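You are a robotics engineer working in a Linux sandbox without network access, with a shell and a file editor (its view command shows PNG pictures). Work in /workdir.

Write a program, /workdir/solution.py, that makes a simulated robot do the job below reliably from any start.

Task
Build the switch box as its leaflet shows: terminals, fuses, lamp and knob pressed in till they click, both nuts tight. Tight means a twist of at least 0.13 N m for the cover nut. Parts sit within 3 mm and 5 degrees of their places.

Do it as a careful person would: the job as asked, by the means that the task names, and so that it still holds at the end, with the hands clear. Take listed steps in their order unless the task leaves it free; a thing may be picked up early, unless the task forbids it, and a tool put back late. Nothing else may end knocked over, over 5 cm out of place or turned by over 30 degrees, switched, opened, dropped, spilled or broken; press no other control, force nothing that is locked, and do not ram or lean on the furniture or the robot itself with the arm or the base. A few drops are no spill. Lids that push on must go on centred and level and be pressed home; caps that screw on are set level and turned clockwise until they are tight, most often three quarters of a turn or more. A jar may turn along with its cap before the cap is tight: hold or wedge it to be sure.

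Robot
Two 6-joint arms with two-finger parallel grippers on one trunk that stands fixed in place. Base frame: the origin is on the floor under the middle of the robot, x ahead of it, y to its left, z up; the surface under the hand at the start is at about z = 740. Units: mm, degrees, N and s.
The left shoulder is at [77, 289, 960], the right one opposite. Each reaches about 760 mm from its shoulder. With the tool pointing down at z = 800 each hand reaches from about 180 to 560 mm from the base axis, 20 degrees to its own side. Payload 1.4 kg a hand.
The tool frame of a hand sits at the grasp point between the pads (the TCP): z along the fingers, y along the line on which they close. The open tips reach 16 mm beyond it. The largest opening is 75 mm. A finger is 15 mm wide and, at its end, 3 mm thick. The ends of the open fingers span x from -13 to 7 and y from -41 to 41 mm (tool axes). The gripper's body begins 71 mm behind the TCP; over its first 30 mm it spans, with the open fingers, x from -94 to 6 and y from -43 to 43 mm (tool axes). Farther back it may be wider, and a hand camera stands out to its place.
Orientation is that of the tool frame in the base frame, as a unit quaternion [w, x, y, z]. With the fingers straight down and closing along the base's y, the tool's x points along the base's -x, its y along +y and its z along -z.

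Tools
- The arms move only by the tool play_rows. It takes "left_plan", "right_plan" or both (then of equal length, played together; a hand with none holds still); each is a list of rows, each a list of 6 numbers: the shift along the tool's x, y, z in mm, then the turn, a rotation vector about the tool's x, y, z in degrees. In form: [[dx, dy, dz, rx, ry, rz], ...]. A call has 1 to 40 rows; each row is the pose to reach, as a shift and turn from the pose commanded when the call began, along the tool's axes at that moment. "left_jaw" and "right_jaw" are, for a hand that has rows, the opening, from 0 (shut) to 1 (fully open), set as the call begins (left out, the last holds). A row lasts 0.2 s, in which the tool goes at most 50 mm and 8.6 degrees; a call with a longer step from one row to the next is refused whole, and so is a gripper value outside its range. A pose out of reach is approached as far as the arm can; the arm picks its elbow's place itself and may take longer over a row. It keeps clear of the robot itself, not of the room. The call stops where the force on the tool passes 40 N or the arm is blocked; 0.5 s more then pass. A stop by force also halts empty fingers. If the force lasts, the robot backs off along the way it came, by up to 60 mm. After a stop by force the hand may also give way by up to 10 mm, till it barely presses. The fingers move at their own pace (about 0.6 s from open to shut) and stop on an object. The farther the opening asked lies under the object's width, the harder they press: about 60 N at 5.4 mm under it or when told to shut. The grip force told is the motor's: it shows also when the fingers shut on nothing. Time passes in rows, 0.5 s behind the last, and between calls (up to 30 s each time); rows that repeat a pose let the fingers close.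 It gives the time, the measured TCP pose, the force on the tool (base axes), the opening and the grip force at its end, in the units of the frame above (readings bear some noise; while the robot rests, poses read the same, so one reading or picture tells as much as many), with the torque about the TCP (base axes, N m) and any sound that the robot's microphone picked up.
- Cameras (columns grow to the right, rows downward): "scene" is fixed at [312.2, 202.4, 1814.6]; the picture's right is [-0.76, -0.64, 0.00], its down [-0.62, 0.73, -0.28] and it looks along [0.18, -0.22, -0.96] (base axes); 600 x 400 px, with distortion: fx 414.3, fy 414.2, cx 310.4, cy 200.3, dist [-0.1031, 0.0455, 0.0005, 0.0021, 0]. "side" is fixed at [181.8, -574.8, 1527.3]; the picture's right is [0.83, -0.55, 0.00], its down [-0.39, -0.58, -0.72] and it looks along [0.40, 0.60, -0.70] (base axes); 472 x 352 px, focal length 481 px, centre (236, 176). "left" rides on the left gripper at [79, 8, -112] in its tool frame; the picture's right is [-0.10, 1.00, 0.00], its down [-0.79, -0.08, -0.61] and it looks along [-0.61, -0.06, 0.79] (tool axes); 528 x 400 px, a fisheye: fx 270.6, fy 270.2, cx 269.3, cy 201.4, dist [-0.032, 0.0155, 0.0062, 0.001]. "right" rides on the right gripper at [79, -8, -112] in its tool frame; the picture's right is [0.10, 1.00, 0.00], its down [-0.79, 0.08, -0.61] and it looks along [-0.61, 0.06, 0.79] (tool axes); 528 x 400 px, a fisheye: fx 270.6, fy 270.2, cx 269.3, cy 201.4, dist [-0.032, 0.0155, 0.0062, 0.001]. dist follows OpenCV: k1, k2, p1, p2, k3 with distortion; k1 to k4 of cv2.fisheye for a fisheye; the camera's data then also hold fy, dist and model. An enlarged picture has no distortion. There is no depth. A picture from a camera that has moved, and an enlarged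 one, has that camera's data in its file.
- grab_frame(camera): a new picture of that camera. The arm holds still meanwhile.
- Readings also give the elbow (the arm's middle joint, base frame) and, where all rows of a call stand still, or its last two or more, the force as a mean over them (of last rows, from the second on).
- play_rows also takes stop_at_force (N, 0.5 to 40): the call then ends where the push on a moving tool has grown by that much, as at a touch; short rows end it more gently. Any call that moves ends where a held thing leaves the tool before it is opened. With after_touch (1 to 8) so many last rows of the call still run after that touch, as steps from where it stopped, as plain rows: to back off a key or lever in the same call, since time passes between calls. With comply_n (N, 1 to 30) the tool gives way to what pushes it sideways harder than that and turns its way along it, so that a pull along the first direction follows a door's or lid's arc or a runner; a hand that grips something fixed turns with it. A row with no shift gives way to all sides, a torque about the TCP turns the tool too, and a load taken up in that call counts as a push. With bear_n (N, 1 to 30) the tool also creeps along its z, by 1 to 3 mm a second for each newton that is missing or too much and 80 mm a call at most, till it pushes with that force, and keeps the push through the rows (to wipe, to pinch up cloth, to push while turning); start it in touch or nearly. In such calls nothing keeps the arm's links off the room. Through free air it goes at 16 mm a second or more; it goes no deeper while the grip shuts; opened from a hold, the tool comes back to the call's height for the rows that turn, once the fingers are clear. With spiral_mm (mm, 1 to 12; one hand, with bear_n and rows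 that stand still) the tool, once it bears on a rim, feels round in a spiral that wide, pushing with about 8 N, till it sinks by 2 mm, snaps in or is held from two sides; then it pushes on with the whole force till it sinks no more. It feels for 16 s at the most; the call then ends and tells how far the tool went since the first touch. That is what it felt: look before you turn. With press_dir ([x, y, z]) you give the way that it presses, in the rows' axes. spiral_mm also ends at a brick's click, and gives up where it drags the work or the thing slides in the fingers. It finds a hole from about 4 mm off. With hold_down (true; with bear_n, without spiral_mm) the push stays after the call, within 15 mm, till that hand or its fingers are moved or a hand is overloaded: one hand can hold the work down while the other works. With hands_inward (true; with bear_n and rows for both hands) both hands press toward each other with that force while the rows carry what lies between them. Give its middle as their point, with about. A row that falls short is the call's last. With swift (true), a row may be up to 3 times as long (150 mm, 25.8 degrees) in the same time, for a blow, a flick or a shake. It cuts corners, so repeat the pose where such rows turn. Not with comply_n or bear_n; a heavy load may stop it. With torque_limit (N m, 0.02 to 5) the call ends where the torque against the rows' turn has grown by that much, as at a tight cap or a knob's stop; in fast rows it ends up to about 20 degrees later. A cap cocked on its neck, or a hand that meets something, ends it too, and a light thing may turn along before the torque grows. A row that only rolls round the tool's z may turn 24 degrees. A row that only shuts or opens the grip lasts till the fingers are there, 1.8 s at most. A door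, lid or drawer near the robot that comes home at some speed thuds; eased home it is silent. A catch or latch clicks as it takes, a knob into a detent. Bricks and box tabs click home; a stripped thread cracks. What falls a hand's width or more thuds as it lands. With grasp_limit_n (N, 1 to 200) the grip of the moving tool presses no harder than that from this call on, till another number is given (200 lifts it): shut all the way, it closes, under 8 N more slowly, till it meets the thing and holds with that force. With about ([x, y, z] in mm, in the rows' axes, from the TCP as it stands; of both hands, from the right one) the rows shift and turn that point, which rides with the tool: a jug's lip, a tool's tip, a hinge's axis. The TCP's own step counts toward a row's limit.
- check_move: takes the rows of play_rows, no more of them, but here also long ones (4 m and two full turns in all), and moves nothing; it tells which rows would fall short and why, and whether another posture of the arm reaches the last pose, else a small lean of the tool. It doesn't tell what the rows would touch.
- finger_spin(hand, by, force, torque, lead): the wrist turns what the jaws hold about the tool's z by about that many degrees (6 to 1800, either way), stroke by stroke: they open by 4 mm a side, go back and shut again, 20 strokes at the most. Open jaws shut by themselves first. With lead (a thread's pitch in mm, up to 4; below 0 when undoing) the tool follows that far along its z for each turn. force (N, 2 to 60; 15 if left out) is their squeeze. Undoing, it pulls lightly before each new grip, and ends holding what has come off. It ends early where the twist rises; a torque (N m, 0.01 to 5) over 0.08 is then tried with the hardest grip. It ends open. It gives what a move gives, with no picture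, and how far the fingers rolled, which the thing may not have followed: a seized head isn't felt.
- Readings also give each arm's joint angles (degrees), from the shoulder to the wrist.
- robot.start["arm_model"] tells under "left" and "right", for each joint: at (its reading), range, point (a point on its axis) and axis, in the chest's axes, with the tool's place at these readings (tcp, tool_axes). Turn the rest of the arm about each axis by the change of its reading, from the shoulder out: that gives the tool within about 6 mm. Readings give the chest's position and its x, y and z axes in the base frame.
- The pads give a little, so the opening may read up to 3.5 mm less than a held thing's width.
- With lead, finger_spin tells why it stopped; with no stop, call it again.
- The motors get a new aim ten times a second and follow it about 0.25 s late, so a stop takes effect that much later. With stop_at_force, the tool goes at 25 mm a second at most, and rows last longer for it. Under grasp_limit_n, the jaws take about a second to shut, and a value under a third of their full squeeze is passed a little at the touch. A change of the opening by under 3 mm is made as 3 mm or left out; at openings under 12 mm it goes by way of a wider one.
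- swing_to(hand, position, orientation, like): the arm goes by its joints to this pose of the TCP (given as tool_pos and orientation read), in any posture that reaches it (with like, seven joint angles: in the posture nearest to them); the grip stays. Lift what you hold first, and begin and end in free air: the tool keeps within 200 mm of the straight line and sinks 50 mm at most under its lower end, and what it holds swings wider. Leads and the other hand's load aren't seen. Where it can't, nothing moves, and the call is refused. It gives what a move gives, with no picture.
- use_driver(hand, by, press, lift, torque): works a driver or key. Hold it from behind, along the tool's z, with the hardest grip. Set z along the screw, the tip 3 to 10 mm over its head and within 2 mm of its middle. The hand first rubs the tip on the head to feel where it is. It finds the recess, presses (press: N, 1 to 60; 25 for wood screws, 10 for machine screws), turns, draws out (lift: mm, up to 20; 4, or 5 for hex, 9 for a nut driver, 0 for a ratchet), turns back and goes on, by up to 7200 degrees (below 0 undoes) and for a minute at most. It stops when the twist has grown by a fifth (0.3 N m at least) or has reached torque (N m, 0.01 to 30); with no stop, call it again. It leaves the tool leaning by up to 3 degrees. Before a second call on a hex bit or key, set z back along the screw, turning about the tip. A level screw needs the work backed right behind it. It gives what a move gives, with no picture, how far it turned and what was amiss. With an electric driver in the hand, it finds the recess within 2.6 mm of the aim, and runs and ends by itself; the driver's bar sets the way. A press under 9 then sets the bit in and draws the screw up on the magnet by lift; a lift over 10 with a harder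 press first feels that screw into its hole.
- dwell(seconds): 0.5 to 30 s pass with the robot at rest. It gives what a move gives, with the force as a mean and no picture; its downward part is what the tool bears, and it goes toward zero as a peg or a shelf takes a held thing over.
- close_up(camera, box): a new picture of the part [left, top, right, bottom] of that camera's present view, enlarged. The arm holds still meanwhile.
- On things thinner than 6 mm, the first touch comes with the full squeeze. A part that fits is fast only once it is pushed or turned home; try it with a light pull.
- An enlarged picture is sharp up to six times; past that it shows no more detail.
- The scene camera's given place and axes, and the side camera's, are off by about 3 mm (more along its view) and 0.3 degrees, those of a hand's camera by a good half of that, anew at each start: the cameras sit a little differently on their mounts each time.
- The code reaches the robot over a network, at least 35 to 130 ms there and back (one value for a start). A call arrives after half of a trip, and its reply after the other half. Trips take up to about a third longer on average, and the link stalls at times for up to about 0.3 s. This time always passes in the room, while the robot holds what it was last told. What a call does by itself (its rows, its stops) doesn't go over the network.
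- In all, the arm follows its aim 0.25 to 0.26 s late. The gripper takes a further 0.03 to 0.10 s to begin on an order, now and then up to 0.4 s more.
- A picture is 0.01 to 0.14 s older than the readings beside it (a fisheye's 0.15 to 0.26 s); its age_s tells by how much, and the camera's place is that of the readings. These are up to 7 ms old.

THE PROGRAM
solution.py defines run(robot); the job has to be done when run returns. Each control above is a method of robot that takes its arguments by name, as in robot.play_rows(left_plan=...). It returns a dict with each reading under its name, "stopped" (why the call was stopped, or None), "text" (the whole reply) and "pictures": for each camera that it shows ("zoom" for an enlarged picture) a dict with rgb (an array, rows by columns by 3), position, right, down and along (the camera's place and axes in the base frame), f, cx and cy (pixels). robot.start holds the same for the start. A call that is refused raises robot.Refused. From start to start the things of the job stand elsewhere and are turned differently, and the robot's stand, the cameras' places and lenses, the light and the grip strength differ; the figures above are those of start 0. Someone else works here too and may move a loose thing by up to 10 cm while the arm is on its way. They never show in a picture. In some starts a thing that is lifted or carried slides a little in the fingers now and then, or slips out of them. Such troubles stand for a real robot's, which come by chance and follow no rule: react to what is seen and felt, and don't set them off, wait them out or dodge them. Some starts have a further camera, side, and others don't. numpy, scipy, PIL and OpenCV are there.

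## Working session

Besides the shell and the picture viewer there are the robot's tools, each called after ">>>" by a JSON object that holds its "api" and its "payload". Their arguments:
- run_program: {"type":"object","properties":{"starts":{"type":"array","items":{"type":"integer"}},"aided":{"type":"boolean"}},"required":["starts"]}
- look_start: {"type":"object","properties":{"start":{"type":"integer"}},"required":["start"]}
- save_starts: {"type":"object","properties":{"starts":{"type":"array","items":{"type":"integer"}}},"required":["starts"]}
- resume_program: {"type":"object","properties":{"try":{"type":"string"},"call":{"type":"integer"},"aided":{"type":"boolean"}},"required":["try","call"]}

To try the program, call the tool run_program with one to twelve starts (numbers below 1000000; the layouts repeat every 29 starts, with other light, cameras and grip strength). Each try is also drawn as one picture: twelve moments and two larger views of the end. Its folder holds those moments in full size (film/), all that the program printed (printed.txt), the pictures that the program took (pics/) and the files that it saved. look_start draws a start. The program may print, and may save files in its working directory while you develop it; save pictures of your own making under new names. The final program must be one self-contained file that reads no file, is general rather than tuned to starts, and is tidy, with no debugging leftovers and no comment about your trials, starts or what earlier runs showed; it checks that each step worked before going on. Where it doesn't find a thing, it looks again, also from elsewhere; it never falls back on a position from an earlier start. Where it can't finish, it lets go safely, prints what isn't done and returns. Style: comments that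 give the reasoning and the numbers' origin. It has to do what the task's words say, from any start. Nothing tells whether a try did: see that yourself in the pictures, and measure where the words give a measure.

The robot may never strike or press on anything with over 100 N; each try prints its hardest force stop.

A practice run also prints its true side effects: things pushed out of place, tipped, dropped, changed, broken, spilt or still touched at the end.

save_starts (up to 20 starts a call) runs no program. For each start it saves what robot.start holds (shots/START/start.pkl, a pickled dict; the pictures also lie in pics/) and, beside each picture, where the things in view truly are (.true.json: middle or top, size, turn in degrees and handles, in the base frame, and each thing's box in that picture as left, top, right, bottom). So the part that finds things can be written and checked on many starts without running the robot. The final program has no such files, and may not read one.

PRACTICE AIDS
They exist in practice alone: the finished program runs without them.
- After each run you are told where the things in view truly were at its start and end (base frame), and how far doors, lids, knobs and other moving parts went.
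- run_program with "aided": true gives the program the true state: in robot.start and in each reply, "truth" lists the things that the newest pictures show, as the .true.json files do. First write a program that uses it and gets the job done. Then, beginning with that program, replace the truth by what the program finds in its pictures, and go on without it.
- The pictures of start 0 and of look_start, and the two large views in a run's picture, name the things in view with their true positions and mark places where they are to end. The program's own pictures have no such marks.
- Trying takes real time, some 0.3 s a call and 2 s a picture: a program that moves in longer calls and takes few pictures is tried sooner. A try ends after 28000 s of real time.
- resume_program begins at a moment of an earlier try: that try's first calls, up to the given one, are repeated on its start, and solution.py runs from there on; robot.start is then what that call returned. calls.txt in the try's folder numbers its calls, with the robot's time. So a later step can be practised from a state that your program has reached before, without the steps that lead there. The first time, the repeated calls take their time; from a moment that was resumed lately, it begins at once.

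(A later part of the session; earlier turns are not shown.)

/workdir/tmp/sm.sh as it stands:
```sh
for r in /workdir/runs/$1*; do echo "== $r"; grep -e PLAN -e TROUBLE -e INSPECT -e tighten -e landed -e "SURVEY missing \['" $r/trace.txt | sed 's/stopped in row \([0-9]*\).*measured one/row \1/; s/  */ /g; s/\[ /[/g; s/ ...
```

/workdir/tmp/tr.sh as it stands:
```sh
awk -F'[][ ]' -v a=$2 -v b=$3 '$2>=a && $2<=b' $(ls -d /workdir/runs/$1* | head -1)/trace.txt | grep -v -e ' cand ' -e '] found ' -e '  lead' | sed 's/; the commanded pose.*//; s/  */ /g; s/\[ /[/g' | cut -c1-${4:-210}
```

```bash
cd /workdir && bash tmp/tr.sh 037_start67 60 106 230
```

```text
[60 197s] play r 3 [19.71 54.31 76.42 19.11 51.91 61.2 ] [0.08 -0.06 -0.02 -0.11 1.04 0.4 ] [0.1 0.1 0.5] 38.90 
[60 197s] settle 1 [-1.32 1.68 0.25 0.28 0.69 -0.32] 
[61 199s] play r 3 [19.67 54.33 76.41 19.1 51.89 61.2 ] [0.03 -0.16 -0.1 -0. 1.08 -0.01] [0.9 0.2 -0.4] 38.90 
[61 199s] settle 2 [-1.42 1.67 0.27 0.29 0.7 -0.32] 
[62 201s] play r 3 [19.64 54.32 76.42 19.11 51.91 61.2 ] [0.02 -0.14 -0.12 -0.02 1.06 -0.01] [0.8 -0.3 0.2] 38.90 
[62 201s] settle 3 [-1.28 1.66 0.28 0.28 0.68 -0.33] 
[63 203s] play r 3 [19.64 54.3 76.48 19.08 51.9 61.2 ] [-0.02 -0.12 -0.16 0.02 1.06 -0.01] [-0.3 -0.3 -0.8] 38.90 
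[63 203s] settle 4 [-1.13 1.73 0.34 0.29 0.68 -0.33] 
[64 204s] play r 3 [19.64 54.3 76.47 19.08 51.9 61.2 ] [-0.01 -0.14 -0.1 -0.01 1.05 -0.01] [-0.4 -0.1 -0.8] 38.90 
[64 204s] settle 5 [-1.2 1.7 0.31 0.28 0.69 -0.33] 
[65 206s] play r 3 [19.64 54.3 76.47 19.08 51.9 61.2 ] [-0.01 -0.14 -0.1 -0.01 1.05 -0.01] [0. -0.7 -0.9] 38.90 
[65 206s] settle 6 [-1.2 1.7 0.31 0.28 0.69 -0.33] 
[66 208s] play r 3 [19.64 54.32 76.41 19.11 51.91 61.2 ] [-0.01 -0.16 -0.05 -0.04 1.05 -0. ] [1.6 0.2 -1.3] 38.90 
[66 208s] settle 7 [-1.35 1.64 0.26 0.28 0.69 -0.33] 
[67 211s] play r 5 [19.59 55.16 76.51 19.02 52.01 61.19] [0.03 1.45 -0.21 0.07 -0.11 -0.01] [-3.3 -0.9 2.6] 38.90 
[67 211s] landed [0. 0. 0.] [0.93 1.29 -4.08 0.37 0.44 -0.44] [-3.3 -0.9 2.6] [19.59 55.16 76.51 19.02 52.01 61.19] 
[68 216s] play r 4 [19.57 55.89 76.41 18.71 51.7 60.8 ] [-0.02 4.31 1.71 3.36 -4.09 -0.85] [-2. -0.7 9.3] 38.90 
[68 216s] press 8 [1.84 1.88 1.79 0.59 -0.14 -0.18] [-2. -0.7 9.3] [] 
[69 220s] play r 4 [19.6 56.22 76.33 19.02 51.6 60.5 ] [-0.06 6.3 3.16 6.02 -7.66 -0.75] [-2.1 -0.2 15. ] 38.90 
[69 220s] press 14 [3.79 2.73 4.85 0.85 -0.87 0.03] [-2.1 -0.2 15. ] [] 
[70 227s] play r 4 [19.61 55.63 76.49 18.38 52.09 60.3 ] [-0.05 9.18 4.34 9.42 -11.7 -0.67] [-1.5 -0.9 3.5] 38.90 stopped in row 4 (right hand): the arm was blocked
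[71 230s] play r 2 [19.59 55.53 76.5 18.4 52.19 60.4 ] [0.01 -0.03 -0.12 -0.02 -0.1 -0.11] [-4.3 0.1 1.9] 38.90 
[72 232s] play r 1 [19.58 55.59 76.39 19.1 52.2 60.4 ] [0.02 -0.09 -0.01 -0.73 -0.11 -0.11] [-3.1 0. 0.7] 49.20 
[73 236s] play r 11 [19.61 51.5 72.88 29.09 51.5 60.7 ] [-0.01 -2.98 -0.32 -0.77 0.59 -0.41] [-0.9 0.4 -2.1] 49.20 
[74 238s] learn right 3 987 0.75 5.14 [-1.6 0.53 1.03 0.13 0.17 0.17] #19
[74 238s] box [-0.35 -0.24 -0. -0. 0. 0.07] 
[75 239s] refit green terminal 156 0.78 1.14 [533.05 -12.37 772.21] [0.09 0.21 1.61] [0.07 0.16 -0.68] [1.36 43.45 18.35 42.83 36.76 36.8 36.75 5.91] #20
[75 239s] INSPECT green terminal [-0.09 -0.21 1.61 -0.07 -0.16 -0.68] 0.78 
[75 239s] truth 
[76 240s] play r 1 [19.64 51.51 72.79 29.09 51.51 60.6 ] [-0.04 -2.98 -0.24 -0.78 0.58 -0.31] [0. 0.7 -1.6] 0.00 
[77 243s] play r 8 [19.96 53.54 77.34 18.52 51.19 59.6 ] [0.28 0.38 0.69 -0.75 -0.46 -0.48] [2.1 -0.5 2.5] 0.00 
[77 243s] settle 0 [-0.99 1.41 1.58 0.13 -0.15 0.04] 
[78 247s] play r 3 [19.9 53.3 77.38 18.68 51.3 60.2 ] [0.04 -1.58 -0.11 -0.18 1.32 0.36] [-1.2 -0.4 -0.7] 0.00 
[78 247s] settle 1 [-0.8 1.47 1.46 0.12 -0.03 -0.03] 
[79 250s] play r 3 [19.87 53.28 77.34 18.73 51.31 60.79] [0.02 -1.77 -0.03 -0.07 1.39 0.46] [1.8 0.9 -0.4] 0.00 
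[79 250s] settle 2 [-1.21 1.46 1.41 0.12 0.12 -0.1 ] 
[80 251s] play r 3 [19.83 53.26 77.31 18.82 51.32 60.89] [0.03 -1.75 -0.04 -0.1 1.43 0.57] [2.5 0.3 -1.2] 0.00 
[80 251s] settle 3 [-1.16 1.49 1.38 0.12 0.13 -0.11] 
[81 253s] play r 3 [19.77 53.29 77.37 18.98 51.49 61.21] [0.05 -1.77 -0.13 -0.18 1.28 0.41] [-0.8 0.9 -1.3] 0.00 
[81 253s] settle 4 [-0.65 1.5 1.47 0.11 0.15 -0.16] 
[82 256s] play r 5 [19.8 53.63 77.4 18.89 51.69 61.2 ] [-0.04 1.33 -0.1 0.07 -0.2 -0.01] [-5.1 -0.5 3.9] 0.00 
[83 261s] play r 4 [19.96 54.06 77.26 19.08 51.49 59.9 ] [-0.02 3.9 2.15 3.12 -4.59 -0.62] [1.2 0.6 11.2] 0.00 
[83 261s] press 8 [1.82 2.1 2.83 0.3 -0.69 -0.09] [1.2 0.6 11.2] [] 
[84 265s] play r 4 [20.02 54.34 77.5 20.32 52.32 58.99] [0.09 5.92 3.27 4.78 -8.94 0.17] [-2.2 -1.3 17.6] 0.00 
[84 265s] press 14 [10.4 2.3 6.35 0.23 -3.29 0.07] [-2.2 -1.3 17.6] [] 
[85 270s] play r 4 [20.25 54.7 78. 22.6 53.41 58.7 ] [-0.14 7.76 4.09 4.6 -13.87 0.59] [0.1 -1.1 23.9] 0.00 
[85 270s] press 20 [25.13 2.46 11.81 0.37 -6.79 -0.37] [0.1 -1.1 23.9] [] 
[86 275s] play r 4 [20.19 53.93 78.41 21.7 53.79 58.5 ] [-0.09 10.54 4.77 6.35 -18.64 1.18] [-2.4 -0.7 0.9] 0.00 stopped in row 4 (right hand): the arm was blocked
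[87 277s] play r 2 [20.25 54.08 78.41 21.92 54. 58.5 ] [-0.08 -0.3 -0.07 -0.24 -0.21 -0.01] [-4.4 -1. 1.3] 0.00 
[88 280s] play r 11 [19.88 51.44 74.68 26.11 51.31 60.2 ] [-0.45 -3.46 -0.66 -0.13 -0.3 0.32] [-1.2 0.3 -2.6] 0.00 
[89 282s] learn right 3 920 0.77 1.20 [1.05 -1.53 -0.11 -0.07 0.04 -0.15] #21
[89 282s] box [0.61 -1.47 0. 0. -0. -0.06] 
[90 283s] refit green terminal 134 0.79 0.96 [534.09 -13.77 772.25] [0.14 0.09 1.65] [0.08 0.05 0.87] [7.77 38.13 14.66 38.14 31.72 31.74 6.29 6.31] #22
[90 283s] INSPECT green terminal [-0.14 -0.09 1.65 -0.08 -0.05 0.87] 0.79 
[90 283s] truth 
[91 284s] play r 1 [19.87 51.43 74.63 26.12 51.29 60.2 ] [-0.45 -3.44 -0.61 -0.14 -0.29 0.32] [-0.4 0.7 -2.1] 0.00 
[92 288s] play r 8 [19.59 53.95 76.72 18.8 51.59 60. ] [-0.33 0.09 1.02 -0.63 0.48 -0.65] [0.8 1. 2.4] 0.00 
[92 288s] settle 0 [-1.17 -0.59 1.66 0.03 -0.1 -0.03] 
[93 292s] play r 3 [19.68 53.72 76.73 19.11 51.6 60.5 ] [-0.11 -1.85 -0.05 0.77 0.01 0.07] [-0.1 -0.2 0.8] 0.00 
[93 292s] settle 1 [-0.85 -0.35 1.58 0.05 -0.03 -0.08] 
[94 295s] play r 3 [19.71 53.71 76.73 19.22 51.61 60.4 ] [-0.03 -1.97 -0.04 -0.12 0.01 -1.29] [-1.3 0.1 0.2] 0.00 
[94 295s] settle 2 [-0.53 -0.27 1.61 0.06 -0.08 -0.07] 
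[95 299s] play r 3 [19.7 53.69 76.71 19.31 51.6 60.4 ] [-0.01 -1.97 -0.02 -0.11 0.02 -1.06] [-2.2 0. -0.5] 0.00 
[95 299s] settle 3 [-0.34 -0.2 1.61 0.07 -0.1 -0.07] 
[96 303s] play r 3 [19.7 53.69 76.68 19.39 51.6 60.4 ] [-0.02 -1.98 -0.02 -0.1 0.03 -0.87] [0.1 0.1 0.2] 0.00 
[96 303s] settle 4 [-0.2 -0.14 1.61 0.08 -0.12 -0.07] 
[97 306s] play r 5 [19.76 54.15 76.74 19.11 52.31 60.4 ] [-0.07 1.16 -0.09 0.26 -0.68 -0.01] [-4.9 -1.1 4.3] 0.00 
[98 311s] play r 4 [19.75 54.79 76.18 19.39 51.89 60.4 ] [-0.01 3.32 2.95 3.11 -4.98 -0.82] [0.8 0.4 11.6] 0.00 
[98 311s] press 8 [0.5 -0.95 3.5 -0.12 -0.41 -0.54] [0.8 0.4 11.6] [] 
[99 315s] play r 4 [19.99 55.07 76.92 19.32 53.31 59.79] [-0.26 5.37 3.54 6.2 -9.98 -0.36] [0.9 1.7 17.7] 0.00 
[99 315s] press 14 [7.6 -2.59 6.81 -0.94 -2.12 -0.79] [0.9 1.7 17.7] [] 
[100 321s] play r 4 [20.38 54.47 77.48 18.39 54.1 59.5 ] [-0.46 8.19 4.36 9.52 -14.61 -0.07] [-1.1 0.9 2.5] 0.00 stopped in row 4 (right hand): the arm was blocked (hand on something outside)
[101 324s] play r 2 [20.41 54.41 77.41 18.4 54.5 59.5 ] [-0.05 -0.08 0.03 -0.03 -0.38 -0.01] [-2.8 -0.3 0.9] 0.00 
[102 328s] play r 10 [19.79 51.01 74.1 27.09 51.39 60.3 ] [-0.35 -3.21 -0.08 -1.06 -0.34 0.24] [1.4 1. -2. ] 0.00 
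[103 330s] learn right 3 968 0.75 0.55 [0.01 -0.13 0.08 -0.03 0.08 -0.06] #23
[103 330s] box [0.71 -1.55 0. 0. -0. -0.12] 
[104 332s] refit green terminal 157 0.78 1.21 [534.07 -13.67 772.15] [0.01 0.28 1.55] [0.03 0.07 0.3 ] [0.8 43.54 13.6 3.56 36.78 36.79 36.84 1.74] #24
[104 332s] INSPECT green terminal [-0.01 -0.28 1.55 -0.03 -0.07 0.3 ] 0.78 
[104 332s] truth 
[105 332s] play r 1 [19.78 50.99 74.08 27.09 51.39 60.3 ] [-0.34 -3.19 -0.06 -1.05 -0.34 0.23] [-0.8 0.6 -2.1] 0.00 
[106 335s] play r 8 [19.52 53.71 76.97 19.27 51.49 60.11] [-0.19 0.35 0.76 -1.03 -0.44 -0.74] [0.1 -0.4 2.9] 0.00 
[106 335s] settle 0 [0.37 0.66 1.59 0.09 -0.2 -0.02] 
```

```bash
cd /workdir && bash tmp/tr.sh 037_start50 116 160 230
```

```text
[116 373s] play l 8 [-36.74 48.96 79.87 49.19 -0.02 4.2 ] [-0.31 1.1 0.25 -0.23 0.57 -0.35] [-1.6 1.8 1. ] 54.00 
[116 373s] settle 0 [0.2 -0.13 1.24 -0.09 -0.08 0.02] 
[117 374s] play l 3 [-36.61 48.84 79.83 49.31 -0.1 4.2 ] [-0.18 -1.78 -0.1 -0.08 0.12 0.03] [0.8 -0.6 -1.7] 54.00 
[117 374s] settle 1 [0.39 -0.11 0.96 -0.08 -0.1 0.03] 
[117 374s] at grasp [1.53 -0.78 1.92 -0.19 -0.25 0.06] 
[118 375s] play l 1 [-36.6 48.82 79.84 49.23 -0.1 4.3 ] [-0.19 -1.76 -0.1 -0. 0.11 -0.07] [1.3 -0.7 0. ] 39.00 
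[118 375s] shut 39.00 58.30 
[119 379s] play l 11 [-36.29 44.15 74.82 58.89 -0.1 4. ] [0.06 -1.5 -0.71 0.35 0.11 -0.23] [1.2 -1.2 -1.6] 39.00 
[120 387s] play l 30 [-18.39 53.36 57.7 63.92 0.2 106.6 ] [0.35 1.36 -0.93 0.26 -0.19 0.33] [-6.6 2. -0.7] 39.00 
[121 388s] grip blue terminal 39.00 142 0.78 0.39 [0.77 -0.09 -1.23 -0.27 -0.23 -0.17] #26
[122 389s] learn left 1 886 0.85 1.09 [-0.01 -0.61 0.25 -0.1 -0.01 0.06] #27
[122 389s] box [0.47 -0.2 -0. -0. -0. -0.05] 
[123 393s] play l 11 [-18.45 58.86 57.5 60.63 0.08 106.39] [0.34 1.52 -1.06 -0.2 -0.87 -0.42] [-4. 1.6 0.1] 39.00 
[124 395s] learn left 1 776 0.84 0.56 [0.15 0.03 0.19 -0.06 -0.03 -0.02] #28
[124 395s] box [0.5 -0.18 -0. -0. -0. -0.06] 
[125 396s] grip blue terminal 39.00 61 0.70 1.81 [-2.11 -0.04 2.8 -0.01 0.99 -0.03] #29
[125 396s] settle 0 [-1.25 -2.95 0.95 0.65 0.09 -0.02] 
[126 398s] play l 3 [-18.58 58.82 57.41 60.7 -0.19 106.5 ] [0.09 -0.07 -0.04 -0.05 -0.94 -0.09] [1.6 -0.7 -0.1] 39.00 
[126 398s] settle 1 [-1.09 -1.92 0.68 0.82 0.07 -0.1 ] 
[127 400s] play l 3 [-18.58 58.83 57.43 60.62 -0.49 106.4 ] [-0.04 -0.11 -0.16 0.11 -0.73 -0.54] [0. -1. -0.7] 39.00 
[127 400s] settle 2 [-0.7 -0.19 0.63 1.07 0.03 -0.03] 
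[128 404s] play l 5 [-18.68 59.09 57.52 60.52 -0.4 106.4 ] [0.05 2.16 -0.22 0.12 -0.07 0.02] [-4.7 1.3 2.6] 39.00 
[128 404s] landed [0. 0. 0.] [-0.57 -0.34 -8.08 1.3 0.27 -0.04] [-4.7 1.3 2.6] [-18.68 59.09 57.52 60.52 -0.4 106.4 ] 
[129 408s] play l 4 [-18.81 59.36 57.03 61. -0.2 106.5 ] [-0.44 2.72 -0.81 1.16 1.44 0.35] [-5.8 2.2 4.2] 39.00 
[129 408s] press 2 [-0.41 -0.2 -7.76 1.1 0.12 -0.05] [-5.8 2.2 4.2] [] 
[130 412s] play l 4 [-18.88 59.97 56.09 61.8 -0.1 106.6 ] [-0.42 3.93 1.15 1.1 2.54 0.23] [0.8 0.3 8.6] 39.00 
[130 412s] press 7 [0.15 -0.09 -6.52 0.87 -0.3 -0.06] [0.8 0.3 8.6] [] 
[131 416s] play l 3 [-18.79 60.66 56.46 61.08 0.3 106.8 ] [-0.14 -0.79 -0.51 0.75 -0.37 -0.19] [-1.6 0.8 -3.1] 39.00 
[132 422s] play l 7 [-19.06 60.51 56.09 61.78 1.01 107.1 ] [-0.46 -2.64 -1.14 0.83 0.52 0.26] [-1.9 1.5 -5.6] 39.00 
[133 423s] learn left 3 691 0.79 48.02 [-1.04 1.06 2.14 0.24 -0.05 0.34] #30
[133 423s] box [-0.63 0.93 0. 0. 0. 0.28] 
[134 430s] play l 6 [-19.12 59.91 57.19 61.29 0.9 107.8 ] [-0.52 -2.71 -0.19 1.23 -0.66 -0.04] [7.3 -1.3 -5.4] 39.00 
[135 431s] learn left 1 679 0.81 32.32 [-2.28 0.04 -0.46 0.2 0.09 0.43] #31
[135 431s] box [-1.46 0.9 0. 0. 0. 0.57] 
[136 436s] play l 6 [-19.15 59.6 57.82 60.92 0.78 107.9 ] [-0.59 -3.14 0.3 1.09 -0.55 -0.14] [7.5 -1.3 -4.8] 39.00 
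[137 437s] learn left 1 684 0.83 8.03 [-0.83 -0.27 -0.05 0.1 0.02 0.17] #32
[137 437s] box [-1.97 0.72 0. 0. 0. 0.7 ] 
[138 443s] play l 6 [-19.25 59.27 58.39 60.71 1.18 108.4 ] [-0.56 -3.01 0.1 1.23 0.54 0.11] [9.1 -2.7 -4.7] 39.00 
[139 444s] grip blue terminal 39.00 61 0.71 0.09 [-0.16 -0.09 0.1 -0. 0.33 0.01] #33
[139 444s] settle 0 [-5.69 -3.17 5.79 -0.15 -0.82 -0.48] 
[140 447s] play l 3 [-19.18 59.21 58.48 60.67 0.91 108.31] [-0.12 -3.09 -0.22 0.9 -1.19 -0.88] [5.3 -0.8 -5.8] 39.00 
[140 447s] settle 1 [-4.75 -1.95 5.66 0.03 -0.87 -0.43] 
[141 450s] play l 3 [-19.07 59.21 58.48 60.67 0.91 108.31] [-0.15 -3.13 -0.14 0.82 -1.22 -0.92] [4.6 -2.3 -4.7] 39.00 
[141 450s] settle 2 [-4.67 -1.75 5.65 0.03 -0.87 -0.42] 
[142 454s] play l 3 [-19.04 59.19 58.49 60.69 0.92 108.3 ] [-0.08 -3.12 -0.15 0.8 -1.19 -0.9 ] [3.6 -1.8 -5.5] 39.00 
[142 454s] settle 3 [-4.44 -1.81 5.62 0.01 -0.88 -0.41] 
[143 457s] play l 3 [-18.99 59.18 58.49 60.7 0.9 108.2 ] [-0.09 -3.11 -0.14 0.79 -1.16 -0.79] [5.2 -2.8 -5.1] 39.00 
[143 457s] settle 4 [-4.2 -1.67 5.59 0.03 -0.88 -0.36] 
[144 461s] play l 3 [-18.98 59.18 58.5 60.71 0.9 108.1 ] [-0.05 -3.11 -0.14 0.78 -1.15 -0.74] [4.6 -1.6 -6.2] 39.00 
[144 461s] settle 5 [-4.06 -1.69 5.59 0.02 -0.89 -0.31] 
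[145 464s] play l 3 [-18.98 59.15 58.53 60.71 0.91 108. ] [-0.05 -3.09 -0.17 0.78 -1.15 -0.69] [4.8 -0.9 -6.6] 39.00 
[145 464s] settle 6 [-3.79 -1.76 5.56 0.02 -0.89 -0.24] 
[146 468s] play l 3 [-18.97 59.14 58.53 60.71 0.91 108. ] [-0.05 -3.09 -0.14 0.74 -1.15 -0.72] [3.5 -2. -5.4] 39.00 
[146 468s] settle 7 [-3.7 -1.78 5.52 0.01 -0.89 -0.24] 
[147 473s] play l 11 [-18.81 56.31 57.8 66.39 2. 107.9 ] [0.21 -4.35 -1.95 0.3 -1.86 -0.42] [-0.8 -0.9 -9. ] 39.00 
[148 476s] play l 6 [-19.15 54.98 59.58 64.2 2.28 107.8 ] [-0.21 -4.38 -0.13 -0.73 -1.84 -0.32] [8.5 -2.4 -7.3] 39.00 
[149 479s] grip blue terminal 39.00 119 0.76 0.44 [0.58 0.18 -1.28 -0.03 -31.53 0.17] #34
[150 484s] play l 11 [-9.48 52.64 74.27 48.3 -23.71 99.5 ] [0.33 -0.53 -0.66 -0.73 -6.64 -0.33] [-0.9 0.1 -4.9] 39.00 
[151 485s] grip blue terminal 39.00 119 0.77 0.05 [0.35 0.04 -0.41 -0.02 -0.13 -0.03] #35
[152 486s] learn left 1 882 0.10 3.85 [-1.12 -0.46 0.18 -0.03 0.02 -0.05] #36
[153 488s] learn left 4 1074 0.15 16.78 [-11.17 4.77 -0.92 0.14 0.04 0.53] #37
[153 488s] TROUBLE blue terminal the left hand does not find the box 
[154 492s] play l 3 [-9.62 52.75 74.23 48.41 -22.8 99.2 ] [0.1 -0.21 -0.09 -0.13 -0.88 0.32] [-2.1 -0.6 -1.1] 39.00 
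[155 497s] play l 11 [-9.64 51.09 70.1 58.01 -19.61 99.1 ] [0.12 -4.32 -1.59 0.19 -3.87 0.42] [1.6 0.9 -7.7] 39.00 
[156 506s] play l 28 [-36.3 45.47 75.38 57.2 -0.2 3.9 ] [-0.41 -0.32 -0.37 2.37 0.87 -0.26] [1.1 0.1 -5. ] 39.00 
[157 515s] play l 12 [-37.49 46.59 77.61 52.82 2.2 4.3 ] [0.46 3.18 2.43 -3.68 -1.55 0.34] [3.7 -5.4 14.2] 39.00 
[158 519s] play l 2 [-37.51 46.41 77.47 53.17 2.5 4.2 ] [-0.03 0.08 0. -0.38 -0.26 0.13] [1. -0.1 2.1] 39.00 
[159 520s] play l 1 [-37.58 46.35 77.48 53.02 2.31 4.3 ] [0.05 0.14 -0.01 -0.23 -0.07 0.03] [2.2 -1.6 -0.3] 54.00 
[160 522s] play l 11 [-37.36 42.82 70.89 63.38 2.31 4.2 ] [0.16 -1.61 -0.79 0.2 -0.07 -0.4 ] [0.8 -0.6 -1.8] 54.00 
```

```bash
cd /workdir && ls runs/037_start50 | head -20; sed -n 128,134p runs/037_start50/calls.txt | cut -c1-300; for s in 45 53; do bash tmp/sm.sh 037_start$s 190; done
```

```text
calls.txt
ckpt
dbg
film
film.png
pics
printed.txt
solution.py
trace.txt
128 260.1 s play_rows
129 261.5 s play_rows
130 262.9 s play_rows
131 264.1 s play_rows
132 266.1 s play_rows
133 266.1 s close_up
134 268.2 s play_rows
== /workdir/runs/037_start45
46 PLAN green terminal 2.21 ['l w40 d1.5 BD40>CD50 (0.6,0.4)'] 
64 landed [0. 0. 0.] [0.71 -0.79 -3.97 0.6 0.35 0.43]
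73 INSPECT green terminal [-0.02 -0.02 0.6 0.28 -0.15 -0.52] 0.79 
73 PLAN blue terminal 3.83 ['l w22 d4.0 CD24>CD10 (0.0,0.1)@-129,131,7', 'l w40 d1.5 BD35>CD55 (0.0,0.0)@-130,-49,14', 'l w40 d4.0 BD0>CD0 (0.0,0.2)'] 
75 TROUBLE blue terminal the blue terminal is not where it was 
91 PLAN blue terminal 2.58 ['r w40 d1.5 BD35>CD55 (0.0,0.0)@-130,-49,14', 'l w40 d4.0 BD0>CD0 (0.0,0.2)'] 
127 landed [0. 0. 0.] [1.24 -0.37 -5.11 0.82 0.29 -0.7 ]
133 INSPECT blue terminal [-0.05 -0.03 0.25 -0.13 -0.03 1.38] 0.66 
133 PLAN grey terminal 36.90 ['r w40 d1.5 CD44>CD25 (32.7,0.0)@-130,-129,7', 'l w40 d1.5 BD35>CD55 (0.0,0.0)@-130,-209,14', 'l w40 d1.5 CD25>CD25 (0.0,0.4)'] 
133 PLAN shove grey terminal right [695.27 -216.42 769.77] [627.27 -216.42 769.77] [0.7 0.1 -0.71] [-0.68 0.41 -0.61] 
140 TROUBLE grey terminal the grey terminal had to be shoved into the open 
156 PLAN grey terminal 4.70 ['r w22 d1.5 CD22>CD30 (0.5,0.0)@-130,-49,7', 'l w40 d1.5 BD35>CD55 (0.0,0.0)@-130,-209,14', 'l w40 d1.5 CD25>CD25 (0.0,0.4)'] 
203 landed [0. 0. 0.] [1.15 -0.25 -4.58 -0.02 -0.4 -0.78]
211 INSPECT grey terminal [-0.02 -0.08 0.36 0.33 -0.23 -0.07] 0.65 
211 PLAN fuse carrier 7.99 ['r w42 d1.5 CD40>CD40 (4.6,0.0)@-131,-289,9', 'r w42 d1.5 BD35>CD55 (0.0,0.9)'] 
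243 landed [-0. 0. -0.] [-0.15 0.07 -7.5 -0.78 0.23 -0.39]
250 INSPECT fuse carrier [-0.14 -0.24 -0.17 -0.34 -0.13 -0.06] 0.94 
250 PLAN fuse carrier 1.89 ['r w18 d1.5 CD45>CD45 (0.4,0.3)'] 
267 landed [0. 0. -0.] [-0.2 -0.59 -8.67 0.16 -0.01 -0.72]
276 INSPECT fuse carrier [0.04 -0.34 -1.03 0.36 -0.16 -0.05] 0.91 
276 PLAN cable grommet 1.03 ['l w13 d10.0 CD15>CD15 (0.0,0.0)'] 
299 landed [0. 0. 0.] [0.84 0.02 -18.29 -0.12 -0.3 -0.71]
306 INSPECT cable grommet [-0.17 -0.31 -0.36 -0.29 0.09 -0.07] 0.86 
306 PLAN cable grommet 1.16 ['r w13 d7.0 CD55>CD25 (0.1,0.1)'] 
317 TROUBLE cable grommet the fingers meet something at the cable grommet 
335 PLAN cable grommet 1.82 ['r w13 d4.0 CD56>CD25 (0.1,0.1)'] 
345 TROUBLE cable grommet the fingers meet something at the cable grommet 
363 PLAN cable grommet 2.14 ['l w13 d10.0 CD15>BD15 (0.0,0.0)@-129,31,13', 'l w13 d10.0 CD15>CD15 (0.0,0.0)'] 
363 PLAN shove cable grommet right [359.7 159.24 771.31] [290.4 228.54 771.31] [0.36 0.61 -0.71] [-0.74 -0.27 -0.61] 
370 TROUBLE cable grommet the cable grommet had to be shoved into the open 
387 PLAN cable grommet 3.69 ['l w25 d1.5 CD15>CD15 (0.0,0.0)@-129,111,7', 'l w28 d1.5 BD35>CD55 (0.1,0.0)@-130,-129,13', 'l w13 d10.0 CD15>CD15 (0.0,0.0)'] 
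432 landed [0. 0. 0.] [0.53 -0.17 -17.79 -0.29 0.06 0.78]
439 INSPECT cable grommet [-0.19 -0.15 -0.45 -0.03 0.09 -0.24] 0.74 
439 PLAN cover panel 1.07 ['l w60 d10.0 CD25>CD25 (0.0,0.1)'] 
453 landed [0. -0. -0.] [0.97 -0.4 -11.38 -0.23 -0.39 0.15]
460 INSPECT cover panel [-0.13 0.41 -0.58 0.18 0.32 0.08] 0.96 
460 PLAN cover nut 1.09 ['l w21 d4.0 CD10>CD10 (0.0,0.0)'] 
474 landed [0. -0. -0.] [-0.55 -0.45 -14.05 0.12 0.61 -0.04]
481 landed [-1.42 0.49 0. ] [1.71 -0.4 -11.07 -0.11 0.26 -0.1 ]
486 PLAN turning l w21 d4.0 CD10>CD10 (0.0,0.0) 
489 INSPECT cover nut [-0.06 -0.05 6.88 0.04 -0.12 0. ] 0.62 
563 tighten stop row 5 [0.06 0.01 -0.04] [0. 0.2 1.5] 49.80 [-0.29 -1.31 1.01 -0.03 -0.02 15.97] [] 
571 INSPECT cover nut [0.07 0.05 1.13 0.02 -0.11 -0. ] 0.59 
571 PLAN cover nut 1.43 ['l w21 d1.5 CD35>CD35 (0.0,0.2)'] 
594 landed [0. -0. -0.] [0.92 -0.51 -13.3 0.04 -0.24 0.17]
601 landed [-1.3 0.75 0. ] [0.87 -0.42 -13.09 0. -0.06 0.03]
612 landed [1.3 -0.75 -0. ] [-0.02 0.08 -9.42 0.08 0.28 0.13]
617 PLAN turning l w21 d1.5 CD25>CD25 (0.0,0.2) 
620 INSPECT cover nut [-0.17 0.15 6.64 0.07 0.04 0. ] 0.54 
678 tighten stop row 3 [0.04 0.05 -0.27] [-4.1 3.9 -1.2] 50.10 [1.13 0.83 0.24 0.14 0.33 7.23] [] 
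685 INSPECT cover nut [-0.12 0.26 0.79 0.24 -0.1 0. ] 0.55 
685 PLAN fluted knob 1.22 ['l w27 d1.5 CD20>CD20 (0.0,0.0)'] 
702 landed [-0. -0. -0.] [0.38 -0.23 -6.66 -0.24 -0.2 -0.58]
712 INSPECT fluted knob [-0.09 0.02 0.46 0.01 -0.06 -0. ] 0.79 
712 PLAN pilot lamp 1.27 ['r w18 d1.5 CD30>CD30 (0.0,0.1)'] 
728 landed [0. 0. -0.] [0.22 0.59 -13.13 -0.21 -0.36 -0.37]
737 INSPECT pilot lamp [0.09 -0.23 -0.68 0.61 0.17 -0. ] 0.67 
== /workdir/runs/037_start53
51 PLAN green terminal 3.17 ['r w40 d4.0 CD5>CD5 (0.0,0.0)@-130,91,7', 'r w40 d1.5 BD35>CD55 (0.0,0.8)'] 
80 landed [0. 0. 0.] [1.07 0.21 -4.76 0.04 -0.3 -0.17]
87 INSPECT green terminal [-0.1 -0.12 0.71 0.15 0.14 0.12] 0.87 
87 PLAN blue terminal 2.70 ['r w40 d1.5 BD35>CD55 (0.0,0.0)@-130,-170,14', 'l w40 d1.5 CD40>CD40 (0.0,0.2)'] 
119 landed [0. 0. 0.] [0.95 -1.13 -5.1 -0.09 0.03 0.07]
126 INSPECT blue terminal [0.03 -0.12 0.38 0.52 -0.28 -0.27] 0.72 
126 PLAN grey terminal 3.45 ['r w40 d1.5 CD45>BD45 (0.2,0.0)@-130,90,14', 'l w40 d7.0 CD40>CD40 (0.0,1.0)'] 
162 landed [0. 0. 0.] [0.94 -0.12 -4.14 -0.86 -0.69 -0.96]
169 INSPECT grey terminal [0.02 -0.01 0.49 0.16 -0.15 0.45] 0.75 
169 PLAN fuse carrier 2.91 ['r w42 d1.5 CD55>BD35 (0.1,0.2)@35,-235,16', 'r w18 d1.5 CD25>CD25 (0.0,0.1)'] 
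209 landed [0. 0. -0.] [0.28 0.25 -8.1 0.04 0.39 1.02]
219 INSPECT fuse carrier [0.05 -0.09 -1.19 0.12 0.05 0.12] 0.80 
219 PLAN fuse carrier 2.84 ['r w42 d4.0 BD35>CD55 (0.0,0.2)@36,-175,16', 'r w42 d1.5 CD25>CD25 (0.0,0.1)'] 
253 landed [-0. 0. -0.] [0.41 0.19 -8.32 0.97 0.59 -0.96]
262 INSPECT fuse carrier [0.44 0.08 -0.69 -0.05 0.25 -0.15] 0.82 
262 PLAN cable grommet 1.03 ['l w13 d10.0 CD15>CD15 (0.0,0.0)'] 
278 landed [0. 0. 0.] [0.83 -0.14 -18.82 0.44 -1.31 -0.63]
285 INSPECT cable grommet [0. 0.26 -0.3 -0.43 0.16 0.33] 0.83 
285 PLAN cable grommet 1.03 ['r w13 d10.0 CD15>CD15 (0.0,0.0)'] 
289 TROUBLE cable grommet the cable grommet is not where it was 
310 PLAN cable grommet 1.14 ['r w13 d7.0 CD35>CD35 (0.0,0.1)'] 
331 landed [0. 0. 0.] [0.94 0.41 -16.69 -0.16 -0.51 0.29]
338 INSPECT cable grommet [-0.04 -0.26 -0.13 0.14 0.12 -0.37] 0.89 
338 PLAN cover panel 1.14 ['l w60 d10.0 CD35>CD35 (0.0,0.1)'] 
358 landed [0. -0. -0.] [1.17 -0.27 -13.33 -0.22 -0.19 -0.1 ]
365 INSPECT cover panel [-0.11 0.48 -0.55 0.26 0.06 0.05] 0.95 
365 PLAN cover nut 1.43 ['l w21 d1.5 CD30>CD30 (0.0,0.2)'] 
380 landed [0. -0. -0.] [0.32 0.17 -13.07 -0.36 -0.19 0.64]
388 landed [-1.26 0.82 0. ] [1.21 -0.82 -13.28 -0.28 -0.13 0.01]
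396 landed [1.26 -0.82 -0. ] [-0.74 0.75 -8.45 0.23 0.32 0.02]
400 PLAN turning l w21 d1.5 CD30>CD30 (0.0,0.2) 
403 INSPECT cover nut [-0.71 0.15 6.42 0.02 -0.2 -0. ] 0.58 
450 tighten free [-0.06 0. 0.09] [-4.8 2.6 13. ] 54.40 [2.06 -0.54 3.8 0.65 -0.64 123.73] [] 
451 TROUBLE cover nut row 2 
475 PLAN turning l w21 d1.5 CD45>CD45 (0.1,0.3) 
479 INSPECT cover nut [-0.37 0.07 0.54 0.42 -0.08 0. ] 0.70 
484 TROUBLE cover nut row 14 
508 PLAN turning r w21 d1.5 CD40>CD40 (0.0,0.6) 
512 INSPECT cover nut [-0.42 -0.31 0.29 0.26 0.21 0. ] 0.70 
519 tighten stop row 3 [0.09 -0.02 -0.23] [-5.4 -2.9 -1.4] 53.60 [-0.29 2.13 1.46 -0.26 -0.28 7.62] [] 
519 TROUBLE cover nut row 3 
544 PLAN turning l w21 d1.5 CD60>CD60 (0.2,0.5) 
548 INSPECT cover nut [-0.02 0.03 0.35 0.12 -0.08 -0. ] 0.92 
561 tighten stop row 3 [0.13 0.01 0.1 ] [-2. 3.6 -0.9] 54.40 [2.92 2.41 -0.02 -0.03 0.24 9.3 ] [] 
568 INSPECT cover nut [-0.99 0.38 0.84 0.51 -0.37 0. ] 0.74 
568 PLAN cover nut 3.22 ['r w21 d1.5 BD35>CD55 (0.3,0.0)@-128,-214,11', 'r w21 d1.5 BD35>CD55 (0.0,0.4)'] 
607 landed [0. 0. -0.] [0.92 0.27 -10.36 0.54 -0.24 0.36]
612 PLAN turning r w21 d4.0 CD15>CD15 (0.0,0.0) 
615 INSPECT cover nut [-0.47 0.22 6.08 0.01 -0.03 0. ] 0.57 
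677 tighten stop row 24 [-0.05 -0.05 -0.06] [-0.5 -0.1 2.3] 53.80 [-0.18 0.74 1.19 -0.06 -0.18 93.9 ] [] 
682 tighten stop row 4 [-0.06 0.19 -0.25] [-5.4 -0.6 -0.8] 53.80 [1.03 -0.64 1.24 -0.33 0.01 6.53] [] 
689 INSPECT cover nut [-0.41 0.21 0.52 0.05 -0.06 0. ] 0.57 
689 PLAN fluted knob 1.21 ['r w27 d4.0 BD15>BD15 (0.0,0.1)'] 
710 landed [-0. 0. -0.] [-0.13 1.23 -4.6 0.05 -0.06 -0.27]
718 INSPECT fluted knob [0.04 0.14 -0.45 -0.02 0.03 -0. ] 0.80 
718 PLAN pilot lamp 1.08 ['r w18 d4.0 CD0>BD0 (0.0,0.0)'] 
735 landed [0. -0. -0.] [0.72 0.7 -12.52 -0.3 -0.02 1.56]
743 INSPECT pilot lamp [-0.22 -0.07 -0.11 -0.02 -0. -0.01] 0.77 
```

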